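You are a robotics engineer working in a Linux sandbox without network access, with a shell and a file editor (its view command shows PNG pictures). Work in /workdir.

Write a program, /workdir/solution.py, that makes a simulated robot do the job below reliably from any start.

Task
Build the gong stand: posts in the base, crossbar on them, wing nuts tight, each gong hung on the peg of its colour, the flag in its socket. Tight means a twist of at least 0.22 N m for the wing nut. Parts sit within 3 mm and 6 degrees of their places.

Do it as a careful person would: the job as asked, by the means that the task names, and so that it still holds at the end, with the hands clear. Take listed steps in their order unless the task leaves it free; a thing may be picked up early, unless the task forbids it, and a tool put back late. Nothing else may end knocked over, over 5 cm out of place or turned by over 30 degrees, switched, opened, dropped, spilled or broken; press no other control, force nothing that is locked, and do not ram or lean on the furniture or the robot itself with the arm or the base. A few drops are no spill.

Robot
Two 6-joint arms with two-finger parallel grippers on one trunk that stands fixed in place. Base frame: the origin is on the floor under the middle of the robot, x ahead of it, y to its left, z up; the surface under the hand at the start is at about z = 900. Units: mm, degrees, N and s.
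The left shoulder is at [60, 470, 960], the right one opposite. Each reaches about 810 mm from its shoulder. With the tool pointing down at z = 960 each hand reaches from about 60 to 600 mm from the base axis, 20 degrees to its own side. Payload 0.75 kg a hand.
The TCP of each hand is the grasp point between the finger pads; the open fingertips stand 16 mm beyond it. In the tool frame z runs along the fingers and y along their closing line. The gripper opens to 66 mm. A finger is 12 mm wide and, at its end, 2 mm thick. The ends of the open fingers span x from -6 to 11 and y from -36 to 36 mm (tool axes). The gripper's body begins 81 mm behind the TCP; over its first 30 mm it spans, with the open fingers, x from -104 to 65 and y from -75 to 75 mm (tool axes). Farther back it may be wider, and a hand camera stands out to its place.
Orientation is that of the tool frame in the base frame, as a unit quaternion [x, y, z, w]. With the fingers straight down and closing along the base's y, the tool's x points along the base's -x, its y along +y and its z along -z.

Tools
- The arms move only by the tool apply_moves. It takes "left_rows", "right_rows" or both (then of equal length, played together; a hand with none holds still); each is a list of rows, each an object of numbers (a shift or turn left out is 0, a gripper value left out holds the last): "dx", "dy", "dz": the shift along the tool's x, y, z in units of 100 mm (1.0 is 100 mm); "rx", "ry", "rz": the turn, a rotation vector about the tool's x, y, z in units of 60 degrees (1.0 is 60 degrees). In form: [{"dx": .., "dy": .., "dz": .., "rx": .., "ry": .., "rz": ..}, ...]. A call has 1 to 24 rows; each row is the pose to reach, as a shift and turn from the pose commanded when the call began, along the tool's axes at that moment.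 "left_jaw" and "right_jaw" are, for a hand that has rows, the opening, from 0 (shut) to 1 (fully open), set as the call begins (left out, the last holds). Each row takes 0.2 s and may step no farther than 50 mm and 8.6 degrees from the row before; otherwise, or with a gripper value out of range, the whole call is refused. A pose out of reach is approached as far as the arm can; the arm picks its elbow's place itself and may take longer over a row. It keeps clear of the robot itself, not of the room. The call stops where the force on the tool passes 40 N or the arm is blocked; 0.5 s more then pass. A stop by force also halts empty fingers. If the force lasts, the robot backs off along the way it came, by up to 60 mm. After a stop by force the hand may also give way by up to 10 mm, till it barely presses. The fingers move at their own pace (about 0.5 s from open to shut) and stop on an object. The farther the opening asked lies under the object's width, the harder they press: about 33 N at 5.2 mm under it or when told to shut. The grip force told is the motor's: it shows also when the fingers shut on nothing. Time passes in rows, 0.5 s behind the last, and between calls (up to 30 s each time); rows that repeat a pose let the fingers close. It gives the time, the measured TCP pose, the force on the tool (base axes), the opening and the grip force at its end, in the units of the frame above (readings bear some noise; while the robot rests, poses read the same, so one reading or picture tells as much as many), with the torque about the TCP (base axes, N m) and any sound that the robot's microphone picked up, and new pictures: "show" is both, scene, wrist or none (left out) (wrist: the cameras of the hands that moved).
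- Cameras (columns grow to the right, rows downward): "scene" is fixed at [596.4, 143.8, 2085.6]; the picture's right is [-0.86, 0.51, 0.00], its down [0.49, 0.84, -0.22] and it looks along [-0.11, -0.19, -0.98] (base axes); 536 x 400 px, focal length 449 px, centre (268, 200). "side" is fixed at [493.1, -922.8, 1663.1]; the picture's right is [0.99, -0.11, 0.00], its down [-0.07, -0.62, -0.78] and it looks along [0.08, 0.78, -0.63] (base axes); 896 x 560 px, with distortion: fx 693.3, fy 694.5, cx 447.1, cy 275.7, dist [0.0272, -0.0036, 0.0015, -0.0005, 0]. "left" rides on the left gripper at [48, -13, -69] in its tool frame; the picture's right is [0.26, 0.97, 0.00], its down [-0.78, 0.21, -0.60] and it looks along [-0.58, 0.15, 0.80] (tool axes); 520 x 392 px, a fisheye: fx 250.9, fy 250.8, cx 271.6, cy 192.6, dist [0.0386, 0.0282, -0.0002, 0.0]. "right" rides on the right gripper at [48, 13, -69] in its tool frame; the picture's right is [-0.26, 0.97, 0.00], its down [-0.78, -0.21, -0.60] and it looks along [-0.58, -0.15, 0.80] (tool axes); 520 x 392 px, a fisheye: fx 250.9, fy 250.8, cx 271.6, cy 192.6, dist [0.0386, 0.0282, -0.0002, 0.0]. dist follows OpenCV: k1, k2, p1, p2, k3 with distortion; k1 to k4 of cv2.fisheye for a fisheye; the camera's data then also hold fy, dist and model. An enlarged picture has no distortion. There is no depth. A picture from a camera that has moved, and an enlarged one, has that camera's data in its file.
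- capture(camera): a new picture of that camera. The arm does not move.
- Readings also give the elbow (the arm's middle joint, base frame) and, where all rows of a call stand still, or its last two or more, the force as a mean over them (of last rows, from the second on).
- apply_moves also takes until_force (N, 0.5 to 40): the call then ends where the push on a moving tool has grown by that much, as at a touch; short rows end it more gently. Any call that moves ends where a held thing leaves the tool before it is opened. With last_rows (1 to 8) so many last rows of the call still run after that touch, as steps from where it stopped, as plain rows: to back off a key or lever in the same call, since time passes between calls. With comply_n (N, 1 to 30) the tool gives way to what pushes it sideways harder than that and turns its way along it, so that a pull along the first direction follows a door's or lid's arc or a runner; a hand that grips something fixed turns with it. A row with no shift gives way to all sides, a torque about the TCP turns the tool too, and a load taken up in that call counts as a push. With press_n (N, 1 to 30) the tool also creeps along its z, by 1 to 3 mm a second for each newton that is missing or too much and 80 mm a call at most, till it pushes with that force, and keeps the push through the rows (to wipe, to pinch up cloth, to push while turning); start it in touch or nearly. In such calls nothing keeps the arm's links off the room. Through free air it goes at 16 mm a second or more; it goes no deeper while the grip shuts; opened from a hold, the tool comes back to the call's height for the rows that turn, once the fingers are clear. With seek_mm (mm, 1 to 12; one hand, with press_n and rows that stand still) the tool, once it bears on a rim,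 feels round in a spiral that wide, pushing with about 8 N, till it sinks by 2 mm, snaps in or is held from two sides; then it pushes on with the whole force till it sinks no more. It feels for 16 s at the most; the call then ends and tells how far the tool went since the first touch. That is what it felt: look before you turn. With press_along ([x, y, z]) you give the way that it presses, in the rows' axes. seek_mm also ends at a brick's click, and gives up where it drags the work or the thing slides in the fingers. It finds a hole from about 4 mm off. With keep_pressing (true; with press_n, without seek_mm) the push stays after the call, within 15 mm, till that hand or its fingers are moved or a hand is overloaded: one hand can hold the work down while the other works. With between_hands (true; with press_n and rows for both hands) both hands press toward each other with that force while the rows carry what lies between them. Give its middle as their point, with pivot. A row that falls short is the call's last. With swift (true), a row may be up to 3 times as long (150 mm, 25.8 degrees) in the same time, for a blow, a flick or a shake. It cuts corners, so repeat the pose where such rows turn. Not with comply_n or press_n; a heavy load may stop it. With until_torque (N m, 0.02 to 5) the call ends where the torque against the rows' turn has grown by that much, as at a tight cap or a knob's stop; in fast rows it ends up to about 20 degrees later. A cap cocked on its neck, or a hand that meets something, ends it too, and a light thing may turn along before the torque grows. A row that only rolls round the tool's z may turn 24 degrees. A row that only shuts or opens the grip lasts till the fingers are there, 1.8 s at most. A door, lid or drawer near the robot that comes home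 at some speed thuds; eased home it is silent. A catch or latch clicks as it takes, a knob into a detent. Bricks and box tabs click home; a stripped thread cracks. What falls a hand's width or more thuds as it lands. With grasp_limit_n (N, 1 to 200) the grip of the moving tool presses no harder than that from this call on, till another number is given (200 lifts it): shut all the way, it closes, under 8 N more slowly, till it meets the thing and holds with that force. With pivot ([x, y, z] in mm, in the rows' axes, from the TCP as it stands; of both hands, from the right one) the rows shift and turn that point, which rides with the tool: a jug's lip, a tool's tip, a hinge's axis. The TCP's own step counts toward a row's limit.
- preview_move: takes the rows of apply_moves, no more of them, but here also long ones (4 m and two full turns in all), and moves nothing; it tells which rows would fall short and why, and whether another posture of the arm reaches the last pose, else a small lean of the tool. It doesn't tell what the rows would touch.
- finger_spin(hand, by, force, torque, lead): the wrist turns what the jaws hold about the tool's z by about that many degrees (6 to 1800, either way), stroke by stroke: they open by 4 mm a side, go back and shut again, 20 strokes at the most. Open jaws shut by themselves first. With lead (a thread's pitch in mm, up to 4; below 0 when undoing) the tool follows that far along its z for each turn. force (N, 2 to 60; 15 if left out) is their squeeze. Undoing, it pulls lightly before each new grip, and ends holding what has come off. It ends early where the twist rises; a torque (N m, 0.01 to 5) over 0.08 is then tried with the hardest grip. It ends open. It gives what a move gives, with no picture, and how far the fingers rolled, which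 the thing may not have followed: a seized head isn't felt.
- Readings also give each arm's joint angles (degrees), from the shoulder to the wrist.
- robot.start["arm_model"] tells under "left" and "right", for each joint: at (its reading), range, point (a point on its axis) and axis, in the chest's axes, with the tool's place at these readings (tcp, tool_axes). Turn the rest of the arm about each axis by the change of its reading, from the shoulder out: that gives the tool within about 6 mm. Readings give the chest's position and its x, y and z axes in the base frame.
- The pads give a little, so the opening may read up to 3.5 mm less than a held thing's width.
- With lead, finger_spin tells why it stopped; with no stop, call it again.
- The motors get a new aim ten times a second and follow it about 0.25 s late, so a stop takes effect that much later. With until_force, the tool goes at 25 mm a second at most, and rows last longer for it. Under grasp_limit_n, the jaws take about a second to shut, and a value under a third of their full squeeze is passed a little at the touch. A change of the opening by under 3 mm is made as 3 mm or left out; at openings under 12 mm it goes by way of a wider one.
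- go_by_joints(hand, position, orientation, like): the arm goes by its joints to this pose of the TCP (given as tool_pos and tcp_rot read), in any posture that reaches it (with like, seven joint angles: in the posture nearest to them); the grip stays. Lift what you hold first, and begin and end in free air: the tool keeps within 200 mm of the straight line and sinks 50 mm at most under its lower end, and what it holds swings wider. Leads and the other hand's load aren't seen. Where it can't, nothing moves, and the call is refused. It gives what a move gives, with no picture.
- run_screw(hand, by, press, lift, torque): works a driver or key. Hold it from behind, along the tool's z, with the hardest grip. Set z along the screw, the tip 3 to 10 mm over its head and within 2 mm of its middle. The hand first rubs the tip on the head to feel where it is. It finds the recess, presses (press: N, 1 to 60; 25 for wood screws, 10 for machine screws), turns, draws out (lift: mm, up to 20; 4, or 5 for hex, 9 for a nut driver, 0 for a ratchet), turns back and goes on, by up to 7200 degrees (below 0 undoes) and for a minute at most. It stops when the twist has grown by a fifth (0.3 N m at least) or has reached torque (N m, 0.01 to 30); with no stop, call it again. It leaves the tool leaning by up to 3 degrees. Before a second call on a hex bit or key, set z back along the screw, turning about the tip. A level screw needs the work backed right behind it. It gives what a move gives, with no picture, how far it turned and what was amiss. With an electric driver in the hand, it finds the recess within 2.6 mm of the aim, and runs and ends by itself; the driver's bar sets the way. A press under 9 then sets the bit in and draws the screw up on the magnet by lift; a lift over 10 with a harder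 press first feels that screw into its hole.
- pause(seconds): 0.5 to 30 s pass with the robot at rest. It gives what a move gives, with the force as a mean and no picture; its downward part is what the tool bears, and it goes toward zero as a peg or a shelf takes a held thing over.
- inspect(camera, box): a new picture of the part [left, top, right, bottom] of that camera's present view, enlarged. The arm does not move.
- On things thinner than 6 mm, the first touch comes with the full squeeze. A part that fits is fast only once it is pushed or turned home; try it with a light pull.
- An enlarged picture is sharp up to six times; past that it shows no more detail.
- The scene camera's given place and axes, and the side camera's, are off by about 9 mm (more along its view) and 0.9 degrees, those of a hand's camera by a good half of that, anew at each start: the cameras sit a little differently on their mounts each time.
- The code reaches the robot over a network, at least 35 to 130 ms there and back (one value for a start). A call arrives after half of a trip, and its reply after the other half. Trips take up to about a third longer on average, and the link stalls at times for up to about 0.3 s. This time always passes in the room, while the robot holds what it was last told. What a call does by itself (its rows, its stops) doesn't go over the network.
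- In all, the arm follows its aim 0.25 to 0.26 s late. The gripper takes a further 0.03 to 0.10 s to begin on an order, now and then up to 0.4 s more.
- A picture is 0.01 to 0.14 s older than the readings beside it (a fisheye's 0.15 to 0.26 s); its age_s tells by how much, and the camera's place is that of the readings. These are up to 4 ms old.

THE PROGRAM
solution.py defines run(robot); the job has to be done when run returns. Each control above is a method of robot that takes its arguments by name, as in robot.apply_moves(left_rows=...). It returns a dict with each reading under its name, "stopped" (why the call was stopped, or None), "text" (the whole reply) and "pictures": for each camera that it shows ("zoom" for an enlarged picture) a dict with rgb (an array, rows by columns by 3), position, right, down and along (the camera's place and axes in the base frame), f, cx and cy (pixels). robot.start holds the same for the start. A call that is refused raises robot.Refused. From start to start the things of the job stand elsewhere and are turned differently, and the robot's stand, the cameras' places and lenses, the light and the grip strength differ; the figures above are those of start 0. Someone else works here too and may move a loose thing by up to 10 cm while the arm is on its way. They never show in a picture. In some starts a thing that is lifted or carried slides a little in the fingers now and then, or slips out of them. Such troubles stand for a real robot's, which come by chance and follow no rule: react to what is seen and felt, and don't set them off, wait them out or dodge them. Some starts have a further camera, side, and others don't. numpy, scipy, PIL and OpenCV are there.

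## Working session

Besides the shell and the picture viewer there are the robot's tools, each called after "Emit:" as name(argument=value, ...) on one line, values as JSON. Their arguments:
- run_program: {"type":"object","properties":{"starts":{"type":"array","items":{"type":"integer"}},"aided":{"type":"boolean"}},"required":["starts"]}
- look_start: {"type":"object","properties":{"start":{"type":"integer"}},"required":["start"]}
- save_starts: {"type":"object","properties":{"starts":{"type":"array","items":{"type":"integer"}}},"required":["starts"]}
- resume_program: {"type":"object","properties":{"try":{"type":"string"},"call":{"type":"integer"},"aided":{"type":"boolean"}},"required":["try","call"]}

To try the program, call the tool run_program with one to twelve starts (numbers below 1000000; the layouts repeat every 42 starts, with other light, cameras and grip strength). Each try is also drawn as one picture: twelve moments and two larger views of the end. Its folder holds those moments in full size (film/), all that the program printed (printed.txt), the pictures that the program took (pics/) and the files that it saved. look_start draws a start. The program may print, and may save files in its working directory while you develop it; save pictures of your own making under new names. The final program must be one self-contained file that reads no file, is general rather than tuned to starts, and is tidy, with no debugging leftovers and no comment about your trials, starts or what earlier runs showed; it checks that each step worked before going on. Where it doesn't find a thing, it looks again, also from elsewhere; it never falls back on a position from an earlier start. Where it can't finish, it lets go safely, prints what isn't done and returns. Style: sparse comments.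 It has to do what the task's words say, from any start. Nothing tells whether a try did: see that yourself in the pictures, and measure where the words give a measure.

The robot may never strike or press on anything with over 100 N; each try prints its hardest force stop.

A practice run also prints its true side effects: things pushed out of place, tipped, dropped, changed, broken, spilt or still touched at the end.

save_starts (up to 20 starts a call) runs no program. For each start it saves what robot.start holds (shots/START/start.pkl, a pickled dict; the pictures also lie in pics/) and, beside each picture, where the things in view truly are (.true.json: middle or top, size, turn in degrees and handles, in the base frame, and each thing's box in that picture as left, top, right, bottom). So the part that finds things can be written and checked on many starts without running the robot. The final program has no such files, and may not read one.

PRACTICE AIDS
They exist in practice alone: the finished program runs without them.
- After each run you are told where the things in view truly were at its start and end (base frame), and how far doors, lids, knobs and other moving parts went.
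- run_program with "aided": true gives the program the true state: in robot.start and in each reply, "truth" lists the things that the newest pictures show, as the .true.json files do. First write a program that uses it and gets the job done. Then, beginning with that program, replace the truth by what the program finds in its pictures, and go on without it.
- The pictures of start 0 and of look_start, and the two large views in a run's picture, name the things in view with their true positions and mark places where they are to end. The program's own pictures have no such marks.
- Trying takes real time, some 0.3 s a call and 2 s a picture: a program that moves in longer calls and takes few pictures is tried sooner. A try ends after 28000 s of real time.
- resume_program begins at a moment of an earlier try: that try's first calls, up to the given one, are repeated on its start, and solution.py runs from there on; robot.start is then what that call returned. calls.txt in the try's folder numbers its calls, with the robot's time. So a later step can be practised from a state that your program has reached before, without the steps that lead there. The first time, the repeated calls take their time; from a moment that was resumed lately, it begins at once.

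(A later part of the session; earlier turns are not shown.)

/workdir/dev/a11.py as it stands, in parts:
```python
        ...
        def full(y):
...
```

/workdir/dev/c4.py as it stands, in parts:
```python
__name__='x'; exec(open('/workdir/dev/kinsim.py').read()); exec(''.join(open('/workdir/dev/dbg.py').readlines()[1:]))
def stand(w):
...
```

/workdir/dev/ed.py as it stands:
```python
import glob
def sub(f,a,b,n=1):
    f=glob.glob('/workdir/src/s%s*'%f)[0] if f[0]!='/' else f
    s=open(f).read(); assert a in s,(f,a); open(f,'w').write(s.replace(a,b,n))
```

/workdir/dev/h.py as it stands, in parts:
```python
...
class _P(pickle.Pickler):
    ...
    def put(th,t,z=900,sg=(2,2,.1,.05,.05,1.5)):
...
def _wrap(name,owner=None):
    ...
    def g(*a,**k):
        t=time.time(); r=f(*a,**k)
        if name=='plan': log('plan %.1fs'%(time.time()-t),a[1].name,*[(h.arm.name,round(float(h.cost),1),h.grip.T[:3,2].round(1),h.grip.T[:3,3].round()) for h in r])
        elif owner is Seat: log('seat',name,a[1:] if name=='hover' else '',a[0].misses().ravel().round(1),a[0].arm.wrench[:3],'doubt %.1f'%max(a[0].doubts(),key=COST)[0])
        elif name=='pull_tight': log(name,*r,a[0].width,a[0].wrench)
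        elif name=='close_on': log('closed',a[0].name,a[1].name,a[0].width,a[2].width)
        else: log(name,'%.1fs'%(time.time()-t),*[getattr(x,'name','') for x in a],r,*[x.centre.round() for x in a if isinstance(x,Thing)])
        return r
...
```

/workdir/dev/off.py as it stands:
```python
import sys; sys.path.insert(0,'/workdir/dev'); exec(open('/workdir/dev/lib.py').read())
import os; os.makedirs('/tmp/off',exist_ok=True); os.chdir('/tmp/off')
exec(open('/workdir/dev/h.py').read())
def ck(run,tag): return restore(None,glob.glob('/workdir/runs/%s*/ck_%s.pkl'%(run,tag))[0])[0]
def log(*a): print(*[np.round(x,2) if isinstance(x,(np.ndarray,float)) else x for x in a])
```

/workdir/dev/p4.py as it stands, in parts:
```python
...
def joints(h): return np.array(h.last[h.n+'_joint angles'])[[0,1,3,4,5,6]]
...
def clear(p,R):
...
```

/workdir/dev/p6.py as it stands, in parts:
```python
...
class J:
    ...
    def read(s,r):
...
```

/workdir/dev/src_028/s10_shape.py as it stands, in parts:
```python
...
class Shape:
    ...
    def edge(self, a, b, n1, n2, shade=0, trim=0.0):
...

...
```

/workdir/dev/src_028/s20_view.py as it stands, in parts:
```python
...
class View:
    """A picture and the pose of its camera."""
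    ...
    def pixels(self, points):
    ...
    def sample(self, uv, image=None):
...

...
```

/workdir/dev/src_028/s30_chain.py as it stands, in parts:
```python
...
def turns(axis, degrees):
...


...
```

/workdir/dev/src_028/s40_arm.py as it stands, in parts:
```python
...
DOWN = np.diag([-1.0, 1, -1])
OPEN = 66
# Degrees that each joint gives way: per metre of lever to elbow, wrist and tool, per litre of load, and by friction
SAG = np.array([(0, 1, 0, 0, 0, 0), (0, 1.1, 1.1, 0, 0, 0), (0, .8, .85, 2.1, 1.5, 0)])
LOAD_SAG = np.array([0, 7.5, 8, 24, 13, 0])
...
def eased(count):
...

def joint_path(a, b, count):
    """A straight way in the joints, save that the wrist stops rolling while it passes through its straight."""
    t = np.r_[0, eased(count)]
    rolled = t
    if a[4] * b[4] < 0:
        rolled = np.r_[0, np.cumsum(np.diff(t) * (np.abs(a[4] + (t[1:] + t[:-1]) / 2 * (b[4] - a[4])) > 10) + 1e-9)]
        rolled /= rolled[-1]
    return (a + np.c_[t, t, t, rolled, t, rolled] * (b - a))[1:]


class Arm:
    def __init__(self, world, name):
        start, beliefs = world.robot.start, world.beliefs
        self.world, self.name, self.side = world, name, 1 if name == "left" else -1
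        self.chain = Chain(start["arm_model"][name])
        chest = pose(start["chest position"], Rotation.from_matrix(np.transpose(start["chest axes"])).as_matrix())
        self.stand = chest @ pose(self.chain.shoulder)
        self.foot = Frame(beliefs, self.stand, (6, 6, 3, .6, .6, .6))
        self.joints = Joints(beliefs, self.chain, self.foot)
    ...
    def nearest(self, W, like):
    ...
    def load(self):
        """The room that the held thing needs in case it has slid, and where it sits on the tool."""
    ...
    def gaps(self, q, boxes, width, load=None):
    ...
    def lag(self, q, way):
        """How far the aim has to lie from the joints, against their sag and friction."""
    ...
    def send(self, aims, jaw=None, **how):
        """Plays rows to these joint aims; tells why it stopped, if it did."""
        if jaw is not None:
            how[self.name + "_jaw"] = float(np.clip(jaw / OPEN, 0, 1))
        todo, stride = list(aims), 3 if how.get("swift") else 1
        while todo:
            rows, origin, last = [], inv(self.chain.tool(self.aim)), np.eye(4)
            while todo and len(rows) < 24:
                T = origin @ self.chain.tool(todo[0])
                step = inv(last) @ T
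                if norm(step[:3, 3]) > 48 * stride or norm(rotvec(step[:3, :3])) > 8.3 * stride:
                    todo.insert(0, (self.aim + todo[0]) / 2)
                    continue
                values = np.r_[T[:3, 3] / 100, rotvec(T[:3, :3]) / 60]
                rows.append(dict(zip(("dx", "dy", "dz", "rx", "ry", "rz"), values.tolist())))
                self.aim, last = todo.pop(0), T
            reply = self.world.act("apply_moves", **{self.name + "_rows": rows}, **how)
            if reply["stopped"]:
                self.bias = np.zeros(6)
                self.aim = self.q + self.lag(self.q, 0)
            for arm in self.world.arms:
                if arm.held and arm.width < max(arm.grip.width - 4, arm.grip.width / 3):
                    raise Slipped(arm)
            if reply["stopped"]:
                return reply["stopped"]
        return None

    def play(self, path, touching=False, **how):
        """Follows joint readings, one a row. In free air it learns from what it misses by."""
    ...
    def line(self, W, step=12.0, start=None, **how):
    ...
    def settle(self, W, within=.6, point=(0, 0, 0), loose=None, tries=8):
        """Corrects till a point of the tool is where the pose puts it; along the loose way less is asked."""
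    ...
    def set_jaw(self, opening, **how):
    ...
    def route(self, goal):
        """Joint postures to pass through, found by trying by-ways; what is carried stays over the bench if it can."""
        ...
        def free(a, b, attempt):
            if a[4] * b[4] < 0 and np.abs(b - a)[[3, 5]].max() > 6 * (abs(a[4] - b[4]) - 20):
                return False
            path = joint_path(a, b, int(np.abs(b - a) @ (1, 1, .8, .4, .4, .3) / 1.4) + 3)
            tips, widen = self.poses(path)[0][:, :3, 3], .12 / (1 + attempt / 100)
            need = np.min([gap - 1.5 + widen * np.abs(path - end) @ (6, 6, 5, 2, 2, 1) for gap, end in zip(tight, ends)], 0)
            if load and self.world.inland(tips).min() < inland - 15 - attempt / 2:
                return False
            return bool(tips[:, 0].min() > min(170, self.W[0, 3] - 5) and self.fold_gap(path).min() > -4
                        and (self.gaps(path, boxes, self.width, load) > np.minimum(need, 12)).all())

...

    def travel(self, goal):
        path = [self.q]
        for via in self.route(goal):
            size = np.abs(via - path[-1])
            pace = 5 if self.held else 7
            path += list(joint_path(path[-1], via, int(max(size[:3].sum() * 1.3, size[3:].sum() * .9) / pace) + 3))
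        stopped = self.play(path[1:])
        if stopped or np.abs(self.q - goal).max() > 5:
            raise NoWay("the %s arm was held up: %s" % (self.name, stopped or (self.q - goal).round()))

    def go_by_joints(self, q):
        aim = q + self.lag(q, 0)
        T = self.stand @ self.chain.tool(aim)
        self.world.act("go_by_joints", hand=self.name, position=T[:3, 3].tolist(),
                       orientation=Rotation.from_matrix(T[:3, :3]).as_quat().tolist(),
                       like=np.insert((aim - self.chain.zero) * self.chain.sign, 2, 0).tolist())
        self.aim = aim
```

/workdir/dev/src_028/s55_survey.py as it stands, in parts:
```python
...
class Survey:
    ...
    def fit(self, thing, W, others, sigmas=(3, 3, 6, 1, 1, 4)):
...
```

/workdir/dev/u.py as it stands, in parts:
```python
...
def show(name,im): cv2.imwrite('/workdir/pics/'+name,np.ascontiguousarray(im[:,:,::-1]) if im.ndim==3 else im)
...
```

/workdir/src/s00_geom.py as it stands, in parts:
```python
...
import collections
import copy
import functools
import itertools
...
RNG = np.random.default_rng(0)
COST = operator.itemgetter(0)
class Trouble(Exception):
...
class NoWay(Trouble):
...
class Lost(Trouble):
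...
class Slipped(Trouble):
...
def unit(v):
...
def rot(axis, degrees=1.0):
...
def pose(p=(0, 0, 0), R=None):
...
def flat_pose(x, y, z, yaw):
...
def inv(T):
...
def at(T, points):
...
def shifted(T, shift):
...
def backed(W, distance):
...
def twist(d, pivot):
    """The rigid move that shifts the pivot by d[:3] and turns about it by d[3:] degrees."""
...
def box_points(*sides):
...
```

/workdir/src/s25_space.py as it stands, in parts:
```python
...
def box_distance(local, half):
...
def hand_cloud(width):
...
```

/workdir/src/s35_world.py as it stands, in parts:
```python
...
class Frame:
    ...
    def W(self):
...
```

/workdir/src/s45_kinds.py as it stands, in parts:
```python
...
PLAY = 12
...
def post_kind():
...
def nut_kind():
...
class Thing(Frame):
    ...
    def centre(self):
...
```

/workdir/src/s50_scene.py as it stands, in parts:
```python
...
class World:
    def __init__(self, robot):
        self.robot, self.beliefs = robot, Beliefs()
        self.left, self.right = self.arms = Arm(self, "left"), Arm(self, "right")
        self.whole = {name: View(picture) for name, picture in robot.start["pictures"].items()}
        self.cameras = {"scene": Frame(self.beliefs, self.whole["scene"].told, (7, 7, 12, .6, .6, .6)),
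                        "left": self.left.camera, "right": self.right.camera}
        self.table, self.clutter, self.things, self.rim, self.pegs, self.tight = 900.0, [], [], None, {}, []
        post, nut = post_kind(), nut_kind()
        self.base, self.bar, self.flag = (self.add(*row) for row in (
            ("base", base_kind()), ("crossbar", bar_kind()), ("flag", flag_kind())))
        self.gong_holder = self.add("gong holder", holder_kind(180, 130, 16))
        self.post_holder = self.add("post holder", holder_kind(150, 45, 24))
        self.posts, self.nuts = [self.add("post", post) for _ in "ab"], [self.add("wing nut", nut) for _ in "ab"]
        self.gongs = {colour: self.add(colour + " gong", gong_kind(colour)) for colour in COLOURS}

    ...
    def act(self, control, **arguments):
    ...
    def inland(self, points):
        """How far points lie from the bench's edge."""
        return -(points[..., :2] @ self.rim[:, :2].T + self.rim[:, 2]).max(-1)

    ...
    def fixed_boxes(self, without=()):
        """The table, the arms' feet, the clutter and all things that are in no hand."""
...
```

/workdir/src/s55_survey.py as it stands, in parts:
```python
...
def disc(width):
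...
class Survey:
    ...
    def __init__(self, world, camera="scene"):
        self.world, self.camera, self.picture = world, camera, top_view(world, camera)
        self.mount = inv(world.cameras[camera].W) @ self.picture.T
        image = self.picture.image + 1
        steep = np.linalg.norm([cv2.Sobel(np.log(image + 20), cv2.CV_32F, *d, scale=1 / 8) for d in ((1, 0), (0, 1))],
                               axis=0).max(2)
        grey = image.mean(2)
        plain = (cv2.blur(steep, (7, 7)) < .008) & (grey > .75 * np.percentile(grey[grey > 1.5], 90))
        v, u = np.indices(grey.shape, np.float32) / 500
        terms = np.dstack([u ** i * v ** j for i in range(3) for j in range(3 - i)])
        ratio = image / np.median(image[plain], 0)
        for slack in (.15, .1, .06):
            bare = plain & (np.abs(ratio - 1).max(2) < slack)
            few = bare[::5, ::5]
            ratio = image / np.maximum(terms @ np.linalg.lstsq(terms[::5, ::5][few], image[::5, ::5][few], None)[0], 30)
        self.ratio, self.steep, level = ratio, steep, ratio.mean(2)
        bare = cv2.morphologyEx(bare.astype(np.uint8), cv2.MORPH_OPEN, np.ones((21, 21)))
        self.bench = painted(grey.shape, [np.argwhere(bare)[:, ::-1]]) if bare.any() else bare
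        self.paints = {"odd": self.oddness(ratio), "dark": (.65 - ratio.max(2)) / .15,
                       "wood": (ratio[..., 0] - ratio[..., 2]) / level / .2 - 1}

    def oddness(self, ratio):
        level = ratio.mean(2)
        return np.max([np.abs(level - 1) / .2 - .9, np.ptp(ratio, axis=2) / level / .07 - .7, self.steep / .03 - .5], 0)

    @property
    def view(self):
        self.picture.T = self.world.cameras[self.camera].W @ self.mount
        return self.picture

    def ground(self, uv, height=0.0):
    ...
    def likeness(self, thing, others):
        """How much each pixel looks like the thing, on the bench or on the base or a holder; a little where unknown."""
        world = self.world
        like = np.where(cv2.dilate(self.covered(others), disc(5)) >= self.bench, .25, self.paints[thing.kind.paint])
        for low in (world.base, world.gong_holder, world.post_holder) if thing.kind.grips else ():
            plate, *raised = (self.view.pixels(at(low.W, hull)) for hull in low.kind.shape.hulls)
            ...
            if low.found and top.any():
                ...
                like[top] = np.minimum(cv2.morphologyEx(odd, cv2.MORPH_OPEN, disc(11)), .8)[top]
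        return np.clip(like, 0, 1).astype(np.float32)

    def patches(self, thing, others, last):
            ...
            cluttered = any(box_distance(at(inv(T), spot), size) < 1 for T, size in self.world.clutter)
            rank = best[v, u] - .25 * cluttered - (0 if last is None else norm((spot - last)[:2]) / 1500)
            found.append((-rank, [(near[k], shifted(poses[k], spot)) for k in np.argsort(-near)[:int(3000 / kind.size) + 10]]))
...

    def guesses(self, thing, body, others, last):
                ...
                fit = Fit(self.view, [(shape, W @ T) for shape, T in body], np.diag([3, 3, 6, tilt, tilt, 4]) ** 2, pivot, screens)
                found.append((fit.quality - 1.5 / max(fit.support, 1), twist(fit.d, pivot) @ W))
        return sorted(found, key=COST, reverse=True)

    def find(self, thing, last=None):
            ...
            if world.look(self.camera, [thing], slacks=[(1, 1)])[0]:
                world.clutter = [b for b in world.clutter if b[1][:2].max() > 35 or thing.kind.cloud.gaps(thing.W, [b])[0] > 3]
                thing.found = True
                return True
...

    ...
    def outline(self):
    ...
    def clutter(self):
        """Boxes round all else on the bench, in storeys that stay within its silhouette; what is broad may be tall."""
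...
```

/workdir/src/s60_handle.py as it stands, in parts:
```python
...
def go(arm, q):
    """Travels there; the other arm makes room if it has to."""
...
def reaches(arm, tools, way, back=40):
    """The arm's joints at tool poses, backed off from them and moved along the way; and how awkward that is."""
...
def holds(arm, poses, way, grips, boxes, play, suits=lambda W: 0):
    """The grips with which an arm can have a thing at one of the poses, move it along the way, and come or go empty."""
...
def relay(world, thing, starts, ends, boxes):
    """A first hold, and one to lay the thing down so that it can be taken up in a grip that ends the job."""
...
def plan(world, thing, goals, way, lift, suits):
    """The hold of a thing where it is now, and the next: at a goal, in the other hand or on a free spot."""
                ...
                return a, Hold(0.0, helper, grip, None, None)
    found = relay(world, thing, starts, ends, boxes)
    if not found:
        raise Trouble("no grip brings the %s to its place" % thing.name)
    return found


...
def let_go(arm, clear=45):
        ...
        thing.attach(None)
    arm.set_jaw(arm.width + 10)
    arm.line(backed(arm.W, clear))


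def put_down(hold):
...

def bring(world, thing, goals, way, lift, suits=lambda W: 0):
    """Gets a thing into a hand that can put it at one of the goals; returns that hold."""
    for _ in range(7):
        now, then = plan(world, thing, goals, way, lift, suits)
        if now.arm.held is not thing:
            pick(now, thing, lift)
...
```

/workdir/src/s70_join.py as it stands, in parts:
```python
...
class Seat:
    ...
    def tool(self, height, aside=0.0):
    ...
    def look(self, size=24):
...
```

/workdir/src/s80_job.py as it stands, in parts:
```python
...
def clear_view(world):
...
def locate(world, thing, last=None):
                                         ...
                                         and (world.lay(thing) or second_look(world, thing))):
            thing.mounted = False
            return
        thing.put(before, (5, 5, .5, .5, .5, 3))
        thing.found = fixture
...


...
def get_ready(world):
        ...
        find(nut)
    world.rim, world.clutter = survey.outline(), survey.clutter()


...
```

```bash
cd /workdir/dev; cat c2.py c3.py | head -40; cat > t3.py <<'EOF'
exec(open('/workdir/dev/off.py').read())
ims=[]
for run,tag in (('029_start8','3'),('029_start9','0'),('029_start12',None)):
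    d=glob.glob('/workdir/runs/'+run)[0]; top=sorted(glob.glob(d+'/top*.pkl'))[1 if run.endswith('9') else 0]; v=View(pickle.load(open(top,'rb'))); im=v.rgb.copy()
    if tag:
        w=ck(run,tag); v.T=w.cameras['scene'].W@inv(w.whole['scene'].told)@v.told
        for T,h in w.clutter:
            p=v.pixels(at(T,box_points((-h[0],h[0]),(-h[1],h[1]),[-h[2]]))); cv2.rectangle(im,tuple(p.min(0).astype(int).tolist()),tuple(p.max(0).astype(int).tolist()),{25:(0,255,0),62:(255,255,0),110:(255,128,0),170:(255,0,0)}[round(2*h[2])],1)
        for n in w.nuts:
            b=w.fixed_boxes([n]); print(run,n.centre.round(),[[len(holds(a,[n.W],35*Z,n.kind.grips,bb,play)) for a in w.arms] for bb,play in ((b,12),(b,6),(b[:1]+b[1+len(w.clutter):],12))])
    ims.append(im[560:1120,170:620])
show('m.png',np.hstack(ims))
EOF
python3 t3.py
```

```text
exec(open('off.py').read())
def why(w,thing,goals,way,lift):
    boxes=w.fixed_boxes([thing]); kind=thing.kind
    print(thing.name,thing.W[:3].round(1).tolist(),[a.held and a.held.name for a in w.arms],'goal',goals[0][:3,3].round())
    for arm in w.arms:
        f=holds(arm,thing.W,lift,kind.grips,boxes,PLAY); f0=holds(arm,thing.W,lift,kind.grips,boxes[:1],PLAY)
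        l=[h for g in goals for h in holds(arm,g,way,kind.grips,boxes,6)]; l0=[h for g in goals for h in holds(arm,g,way,kind.grips,boxes[:1],6)]
        def d(hs):
            o={}
            for h in hs:
                k=(round(h.grip.T[2,3]+11*h.grip.T[2,2]+4.5*h.grip.T[2,0]),)
                o.setdefault(k,set()).add(round(np.degrees(np.arctan2(h.grip.T[1,2],-h.grip.T[2,2]))/15)*15)
            return {k:sorted(v) for k,v in o.items()}
        print(arm.name,'first',d(f),'\n   free',d(f0),'\n   last',d(l),'\n   free',d(l0))
def ok(tag): return restore(None,'/tmp/off/ck_%s.pkl'%tag)[0]
def why_gong(w,c):
    bar=w.bar; why(w,w.gongs[c],[bar.W@p for p in turned((w.pegs[c],-25,7-GONG_WIDTH[c]-16),180)],-29*bar.W[:3,1],35*Z)
def why_nut(w,k):
    n=[n for n in sorted(w.nuts,key=lambda n:-n.centre[1]) if not n.mounted][0]
    why(w,n,[w.posts[k].W@p for p in turned(132*Z,15)],23*Z,35*Z)
if __name__=='__main__':
    why_gong(ok('5_7'),'blue'); why_nut(ok('2_3'),0)
exec(open('c2.py').read().split("if __name__")[0])
def plot(w):
    v=w.whole['scene']; (x0,x1),(y0,y1)=AREA; x,y=np.meshgrid(np.arange(x0,x1),np.arange(y1,y0,-1)); im=v.sample(v.pixels(np.dstack([x,y,np.full(x.shape,900.)]))).astype(np.uint8).copy()
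    def bx(b,c):
        T,h=b; p=at(T,box_points(*zip(-h,h)))[:,:2]; cv2.polylines(im,[cv2.convexHull(np.c_[p[:,0]-x0,y1-p[:,1]].astype(np.int32))],True,c,1)
    for b in w.clutter: bx(b,(255,0,0) if b[1][2]>40 else (255,255,0))
    for t in w.things:
        for b in t.boxes: bx(b,(0,255,0))
    return np.rot90(im)
if __name__=='__main__':
    show('m.png',grid([plot(restore(None,'/tmp/off/ck_%s.pkl'%t)[0] if not t.startswith('0') else ck(*t.split(':'))) for t in sys.argv[1:]],1))
029_start8 [ 480. -296.  909.] [[0, 0], [0, 2], [0, 41]]
029_start8 [ 276. -283.  909.] [[0, 57], [0, 76], [0, 57]]
029_start9 [ 580. -319.  909.] [[0, 1], [0, 1], [0, 21]]
029_start9 [ 442. -266.  909.] [[0, 49], [0, 62], [0, 49]]
```

View /workdir/pics/m.png

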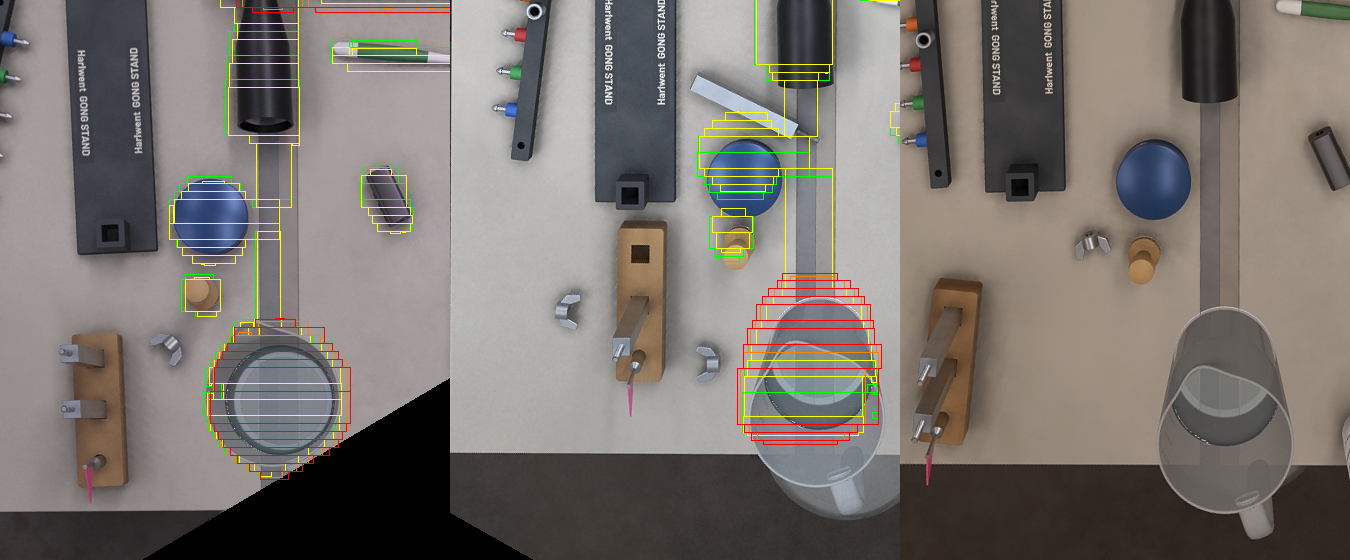

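```bash
cd /workdir/dev
cat > /tmp/e5.py <<'EOF'
from ed import sub
a=open('/workdir/src/s40_arm.py').read()
i,j=a.index('def joint_path('),a.index('class Arm:')
a=a[:i]+'''def joint_path(a, b, count):
    return a + eased(count)[:, None] * (b - a)


def legs(a, b):
    """The stretches of the way between two postures; the wrist passes through its straight in one of its own."""
    corners, bend = [a, b], np.sign(b[4]) * np.eye(6)[4]
    if abs(a[4]) < STRAIGHT:
        corners.insert(1, a + bend * (14 - a @ bend))
    elif a[4] * b[4] < 0:
        middle = a + (b - a) * a[4] / (a[4] - b[4])
        corners[1:1] = middle - 14 * bend, middle + 14 * bend
    return list(zip(corners, corners[1:]))


'''+a[j:]
i,j=a.index('    def travel(self'),len(a)
a=a[:i]+'''    def travel(self, goal):
        """Rows can't tell the wrist's two postures apart, so the arm changes between them by its joints."""
        def follow():
            stopped = path and self.play(path)
            if stopped:
                raise NoWay("the %s arm was held up: %s" % (self.name, stopped))
            path.clear()

        corners, path = [self.q] + self.route(goal), []
        for a, b in itertools.chain(*map(legs, corners, corners[1:])):
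            if a[4] * np.sign(b[4]) < STRAIGHT:
                follow()
                self.go_by_joints(b)
            else:
                size = np.abs(b - a)
                path += list(joint_path(a, b, int(max(size[:3].sum() * 1.3, size[3:].sum() * .9) / (5 if self.held else 7)) + 3))
        follow()

    def go_by_joints(self, q):
        aim = q + self.lag(q, 0)
        T = self.stand @ self.chain.tool(aim)
        reply = self.world.act("go_by_joints", hand=self.name, position=T[:3, 3].tolist(),
                               orientation=Rotation.from_matrix(T[:3, :3]).as_quat().tolist(),
                               like=np.insert((aim - self.chain.zero) * self.chain.sign, 2, 0).tolist())
        self.aim = aim
        stopped = self.review(reply)
        if stopped:
            raise NoWay("the %s arm was held up: %s" % (self.name, stopped))
'''
open('/workdir/src/s40_arm.py','w').write(a)
sub('40','''OPEN = 66
''','''OPEN = 66
STRAIGHT = 9
''')
sub('40','''            reply = self.world.act("apply_moves", **{self.name + "_rows": rows}, **how)
            if reply["stopped"]:
                self.bias = np.zeros(6)
                self.aim = self.q + self.lag(self.q, 0)
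            for arm in self.world.arms:
                if arm.held and arm.width < max(arm.grip.width - 4, arm.grip.width / 3):
                    raise Slipped(arm)
            if reply["stopped"]:
                return reply["stopped"]
        return None
''','''            stopped = self.review(self.world.act("apply_moves", **{self.name + "_rows": rows}, **how))
            if stopped:
                return stopped
        return None

    def review(self, reply):
        """After a move that ended early, the aim is where the arm is; gives the reason."""
        stopped = reply["stopped"] or np.abs(self.aim - self.q).max() > 9 and "it fell short"
        if stopped:
            self.bias = np.zeros(6)
            self.aim = self.q + self.lag(self.q, 0)
        for arm in self.world.arms:
            if arm.held and arm.width < max(arm.grip.width - 4, arm.grip.width / 3):
                raise Slipped(arm)
        return stopped
''')
sub('40','''            if a[4] * b[4] < 0 and np.abs(b - a)[[3, 5]].max() > 6 * (abs(a[4] - b[4]) - 20):
                return False
            path = joint_path(a, b, int(np.abs(b - a) @ (1, 1, .8, .4, .4, .3) / 1.4) + 3)
''','''            path = np.vstack([np.linspace(p, q, int(np.abs(q - p) @ (1, 1, .8, .4, .4, .3) / 1.8) + 3)[1:]
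                              for p, q in legs(a, b)])
''')
sub('60','''    arm.set_jaw(arm.width + 10)
    arm.line(backed(arm.W, clear))
''','''    arm.set_jaw(arm.width + 10)
    with contextlib.suppress(NoWay):
        arm.line(backed(arm.W, clear))
''')
sub('00','import copy\n','import contextlib\nimport copy\n')

# change detection
sub('55','''                       "wood": (ratio[..., 0] - ratio[..., 2]) / level / .2 - 1}
''','''                       "wood": (ratio[..., 0] - ratio[..., 2]) / level / .2 - 1}
        self.fresh = self.change(world.first) if world.first and camera == "scene" else 1

    def change(self, earlier):
        """Counts in full what has changed since an earlier survey, and the rest in part."""
        v, u = np.indices(self.bench.shape)
        rays = np.dstack([(np.dstack([u, v]) - self.view.centre) / self.view.focal, np.ones(u.shape)])
        old = earlier.view.sample(earlier.view.pixels(at(self.view.T, rays * 1000)), earlier.ratio.astype(np.float32))
        step = np.abs(cv2.blur(np.log((self.ratio + .2) / (old + .2)), (5, 5))).max(2)
        return np.clip(cv2.morphologyEx(step, cv2.MORPH_CLOSE, disc(11)) / .12, .35, 1)
''')
sub('55','''        return np.clip(like, 0, 1).astype(np.float32)''','''        return (np.clip(like, 0, 1) * self.fresh).astype(np.float32)''')
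sub('55','''            rank = best[v, u] - .25 * cluttered''','''            rank = best[v, u] - .15 * cluttered''')
sub('55','''                found.append((fit.quality - 1.5 / max(fit.support, 1), twist(fit.d, pivot) @ W))
''','''                W = twist(fit.d, pivot) @ W
                found.append((fit.quality - 1.5 / max(fit.support, 1) + min(kind.cloud.gaps(W, props)[0] + 2, 0) / 10, W))
''')
sub('55','''                world.clutter = [b for b in world.clutter if b[1][:2].max() > 35 or thing.kind.cloud.gaps(thing.W, [b])[0] > 3]
''','')
sub('50','''        post, nut = post_kind(), nut_kind()
''','''        self.first, post, nut = None, post_kind(), nut_kind()
''')
sub('80','''            thing.mounted = False
            return
        thing.put(before, (5''','''            world.clutter = [b for b in world.clutter if thing.kind.cloud.gaps(thing.W, [b])[0] > 0]
            thing.mounted = False
            return
        thing.put(before, (5''')
sub('80','''    world.rim, world.clutter = survey.outline(), survey.clutter()
''','''    world.first, world.clutter = survey, survey.clutter()
    world.rim = np.r_[survey.outline(), [(1, 0, -world.base.centre[0] - 35)]]
''')
sub('50','''        """How far points lie from the bench's edge."""''','''        """How far points lie within the part of the bench that is worked on."""''')

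# rake
sub('60','''    found = relay(world, thing, starts, ends, boxes)
    if not found:
        raise Trouble("no grip brings the %s to its place" % thing.name)
    return found
''','''    return relay(world, thing, starts, ends, boxes)
''')
sub('60','''def bring(world, thing''','''def pushes(world, thing, boxes):
    """Shifts along the bench that are free for a thing, and how cramped it would lie after them."""
    shifts = np.array([length * rot(Z, a) @ X for a in range(0, 360, 15) for length in (30, 50, 75)])
    sweep = np.array([[shifted(thing.W, share * shift + 2 * Z) for share in (.25, .5, .75, 1)] for shift in shifts])
    need = min(thing.kind.cloud.gaps(shifted(thing.W, 2 * Z), boxes)[0] - .7, 1)
    ends = thing.centre + shifts
    free = (thing.kind.cloud.gaps(sweep, boxes).reshape(-1, 4).min(1) > need) & (ends[:, 0] > world.front + 25)
    room = np.min([box_distance(at(inv(T), ends + 50 * Z), half) for T, half in boxes] + [np.full(len(ends), 80)], 0)
    cost = (np.maximum(60 - world.inland(ends), 0) - room) / 3 - thing.kind.cloud.gaps(sweep[:, -1], boxes)
    return shifts[free], cost[free]


def rake(world, thing, count=20000):
    """Draws a thing that no grip reaches into the open: the fingertips push it from behind, or bear on it if flat."""
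    boxes, points = world.fixed_boxes([thing]), at(thing.W, thing.kind.points)
    shifts, cramped = pushes(world, thing, boxes[1:])
    floor, height, options = points[:, 2].min(), np.ptp(points[:, 2]), []
    for arm, width, on_top in itertools.product(world.arms, (0, 14), {False, height < 12}) if len(shifts) else ():
        k = RNG.integers(len(shifts), size=count)
        ahead, W = unit(shifts[k]), np.tile(np.eye(4), (count, 1, 1))
        lean, towards, roll = RNG.uniform((0, 0, 0), (55, 360, 360), (count, 3)).T
        W[:, :3, :3] = turns(2, towards) @ turns(1, 180 - lean) @ turns(2, roll)
        tips = box_points((-.3, 9.4), (-width / 2 - 2.6, width / 2 + 2.6), [16]) @ W[:, :3, :3].swapaxes(1, 2)
        lowest = tips[np.arange(count), tips[..., 2].argmin(1)]
        if on_top:
            face = points[points[:, 2] > floor + height / 2]
            W[:, :3, 3] = .7 * face[RNG.integers(len(face), size=count)] + .3 * face.mean(0) - lowest + Z
        else:
            W[:, :3, 3] = thing.centre - ahead * RNG.uniform(6, thing.kind.size / 2 + 10, (count, 1)) - tips.mean(1)
            W[:, 2, 3] = floor + np.clip(height / 3 - 1, .3, 4) - lowest[:, 2]
        cost = cramped[k] + 6 * on_top + lean / 10 + np.ptp(tips[..., 2], axis=1) + 5 * (not width)
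        cost += 6 * np.abs((W[:, :3, 1] * ahead).sum(1))
        both, costs = reaches(arm, W, shifts[k])
        cost, q = cost + costs.min(1), both[np.arange(count), costs.argmin(1)]
        order = np.argsort(cost)[:min(4000, np.isfinite(cost).sum())]
        if not on_top:
            gap = hand_cloud(width).gaps(W[order], thing.boxes)
            order = order[(gap > 2) & (gap < 7)]
            order = order[arm.gaps(q[order, 1], thing.boxes, width) > 2]
        for mix in ((1, 0, 0), (0, 0, 1), (.5, 0, .5), (0, 1, 0)):
            order = order[arm.gaps(mix @ q[order], boxes, width) > .5]
        options += [(cost[i], arm, width, q[i, 0], inv(thing.W) @ W[i], shifts[k[i]], on_top) for i in order[:1]]
    if not options:
        raise Trouble("no hand gets at the %s" % thing.name)
    _, arm, width, q, T, shift, on_top = min(options, key=COST)
    arm.set_jaw(width)
    go(arm, arm.nearest(backed(thing.W @ T, 40), q))
    arm.line(backed(thing.W @ T, 22))
    world.look(arm.name, [thing])
    W = thing.W @ T
    arm.line(W, 6)
    arm.settle(W, .9, tries=4)
    W = shifted(W, -Z * (5 if on_top else 1.5 * (height < 8)))
    arm.line(W, touching=True)
    arm.line(shifted(W, shift), 6, W, touching=True)
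    thing.put(shifted(thing.W, shift), 6 * [5])
    arm.line(backed(shifted(arm.W, 4 * Z - 4 * unit(shift)), 30), touching=True)
    raise Lost(thing)


def bring(world, thing''')
sub('60','''        now, then = plan(world, thing, goals, way, lift, suits)
        if now''','''        holds_ = plan(world, thing, goals, way, lift, suits)
        if not holds_:
            if thing.parent is None:
                rake(world, thing)
            break
        now, then = holds_
        if now''')
sub('60',''' & (ends[:, 0] > world.front + 25)''',''' & (
        world.inland(ends) > min(world.inland(thing.centre) + 5, 25))''')
h='/workdir/dev/h.py'
sub(h,"for h in r])","for h in r or ()])")
EOF
PYTHONPATH=. python3 /tmp/e5.py
cat > t4.py <<'EOF'
exec(open('/workdir/dev/kinsim.py').read().split("if __name__")[0])
log=lambda *a:print(*[np.round(x,2) if isinstance(x,(np.ndarray,float)) else x for x in a])
def prep(w):
    w.first=None; w.rim=np.r_[w.rim,[(1,0,-w.base.centre[0]-35)]]; return w
_line=Arm.line
def rk(w,t):
    t0=time.time(); c=t.centre
    try: rake(w,t)
    except Lost: print('raked',t.name,c.round(),'->',t.centre.round(),'%.0fs'%(time.time()-t0),[(a.name,a.width,a.W[:3,2].round(1)) for a in w.arms],[len(holds(a,[t.W],35*Z,t.kind.grips,w.fixed_boxes([t]),PLAY)) for a in w.arms])
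    except Trouble as e: print(e)
    clear_view(w)
if __name__=='__main__':
    w=prep(ck('029_start8','3')); rk(w,max(w.nuts,key=lambda n:n.centre[0]-1000*n.mounted))
    w=prep(ck('029_start9','0')); p=w.posts[0]; p.put(flat_pose(631,-65,900,155)@pose(R=rot(Z,90))@p.kind.rests[0],6*[1]); w.clutter=[b for b in w.clutter if p.kind.cloud.gaps(p.W,[b])[0]>0]; rk(w,p); rk(w,p)
    rk(w,w.nuts[0])
    for d in ((0,0,8),(-15,20,8),(-45,0,0)):
        w=prep(ck('029_start19','11')); g=w.gongs['green']; g.put(flat_pose(*(w.base.W[:3,3]+d+(25,-60,0)),70)@g.kind.rests[0],6*[1]); g.found=True
        print([len(holds(a,[g.W],35*Z,g.kind.grips,w.fixed_boxes([g]),PLAY)) for a in w.arms]); rk(w,g)
EOF
export OMP_NUM_THREADS=1 OPENBLAS_NUM_THREADS=1; python3 t4.py 2>&1 | tail -30
```

```text
no hand gets at the wing nut
no hand gets at the post
no hand gets at the post
no hand gets at the wing nut
[0, 0]
raked green gong [ 493. -145.  910.] -> [ 421. -165.  910.] 13s [('left', 28.8, array([ 0.3, -0.8, -0.4])), ('right', 0, array([ 0.7,  0.3, -0.7]))] [0, 15]
[0, 0]
raked green gong [ 478. -125.  910.] -> [ 406. -145.  910.] 15s [('left', 28.8, array([ 0.3, -0.8, -0.4])), ('right', 14, array([ 0.8,  0.3, -0.6]))] [0, 22]
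[0, 0]
raked green gong [ 448. -145.  902.] -> [ 395. -198.  902.] 12s [('left', 28.8, array([ 0.3, -0.8, -0.4])), ('right', 14, array([ 0.3,  0.5, -0.8]))] [0, 13]
```

```bash
cd /workdir/dev; cat > t5.py <<'EOF'
exec(open('/workdir/dev/t4.py').read().split("\nif __name__")[0])
import inspect
src=open('/workdir/src/s60_handle.py').read(); src=src[src.index('def rake('):src.index('def bring(')]
src=src.replace("        if not on_top:\n","        print(arm.name,width,len(shifts),len(order),end=' ')\n        if not on_top:\n").replace("        for mix in","        print(len(order),end=' ')\n        for mix in").replace("boxes, width) > .5]\n","boxes, width) > .5]; print(len(order),end=' ')\n").replace("        options +=","        print(); options +=")
exec(src)
w=prep(ck('029_start8','3')); n=max(w.nuts,key=lambda n:n.centre[0]-1000*n.mounted); print(n.centre,pushes(w,n,w.fixed_boxes([n])[1:])[0].round().tolist()); rk(w,n)
w=prep(ck('029_start9','0')); p=w.posts[0]; p.put(flat_pose(631,-65,900,155)@pose(R=rot(Z,90))@p.kind.rests[0],6*[1]); w.clutter=[b for b in w.clutter if p.kind.cloud.gaps(p.W,[b])[0]>0]; rk(w,p)
rk(w,max(w.nuts,key=lambda n:n.centre[0]))
EOF
python3 t5.py 2>&1 | tail -30
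```

```text
[ 479.8  -295.85  908.52] [[-8.0, 29.0, 0.0], [-13.0, 48.0, 0.0], [-19.0, 72.0, 0.0], [-15.0, 26.0, 0.0], [-25.0, 43.0, 0.0], [-37.0, 65.0, 0.0], [-21.0, 21.0, 0.0], [-35.0, 35.0, 0.0], [-53.0, 53.0, 0.0], [-26.0, 15.0, 0.0], [-21.0, -21.0, 0.0], [-15.0, -26.0, 0.0], [-8.0, -29.0, 0.0], [-13.0, -48.0, 0.0], [-19.0, -72.0, 0.0]]
left 0 15 0 0 0 0 0 0 
left 14 15 0 0 0 0 0 0 
right 0 15 4000 620 1 0 0 0 
right 14 15 4000 425 0 0 0 0 
no hand gets at the wing nut
no hand gets at the post
left 0 20 0 0 0 0 0 0 
left 14 20 0 0 0 0 0 0 
right 0 20 4000 551 5 0 0 0 
right 14 20 4000 348 4 0 0 0 
no hand gets at the wing nut
```

```bash
cd /workdir; wc -l src/* dev/*.py
```

```text
   126 src/s00_geom.py
   110 src/s10_shape.py
   101 src/s15_parts.py
   198 src/s20_view.py
    95 src/s25_space.py
    71 src/s30_chain.py
   123 src/s35_world.py
   259 src/s40_arm.py
   129 src/s45_kinds.py
   168 src/s50_scene.py
   231 src/s55_survey.py
   405 src/s60_handle.py
   202 src/s70_join.py
   138 src/s75_nuts.py
   255 src/s80_job.py
    11 dev/a1.py
    18 dev/a10.py
    44 dev/a11.py
     7 dev/a12.py
    32 dev/a13.py
     9 dev/a14.py
     7 dev/a15.py
    23 dev/a16.py
    25 dev/a17.py
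    23 dev/a18.py
    16 dev/a19.py
    13 dev/a2.py
    16 dev/a20.py
     8 dev/a21.py
     8 dev/a3.py
    17 dev/a4.py
    15 dev/a5.py
    11 dev/a6.py
    28 dev/a7.py
    28 dev/a8.py
    33 dev/a9.py
    20 dev/b1.py
    31 dev/b2.py
     4 dev/build.py
    38 dev/bundle.py
    40 dev/c1.py
    22 dev/c2.py
    11 dev/c3.py
    12 dev/c4.py
    25 dev/cal.py
    23 dev/cal2.py
    28 dev/dbg.py
    19 dev/e1.py
    40 dev/e10.py
     9 dev/e11.py
    31 dev/e2.py
    29 dev/e3.py
    25 dev/e4.py
    30 dev/e5.py
    21 dev/e6.py
    30 dev/e7.py
    32 dev/e8.py
    53 dev/e9.py
     4 dev/ed.py
   135 dev/h.py
    27 dev/kin.py
    71 dev/kinsim.py
    21 dev/lib.py
     4 dev/m1.py
     9 dev/m2.py
    13 dev/mont.py
     5 dev/off.py
    19 dev/p2.py
    14 dev/p3.py
    53 dev/p4.py
    56 dev/p5.py
    42 dev/p6.py
    29 dev/pj.py
    39 dev/probe_lib.py
    10 dev/r1.py
     7 dev/res.py
    30 dev/roc.py
    51 dev/rp.py
     8 dev/st.py
     8 dev/t1.py
    15 dev/t2.py
    12 dev/t3.py
    18 dev/t4.py
     8 dev/t5.py
    19 dev/u.py
  4303 total
```

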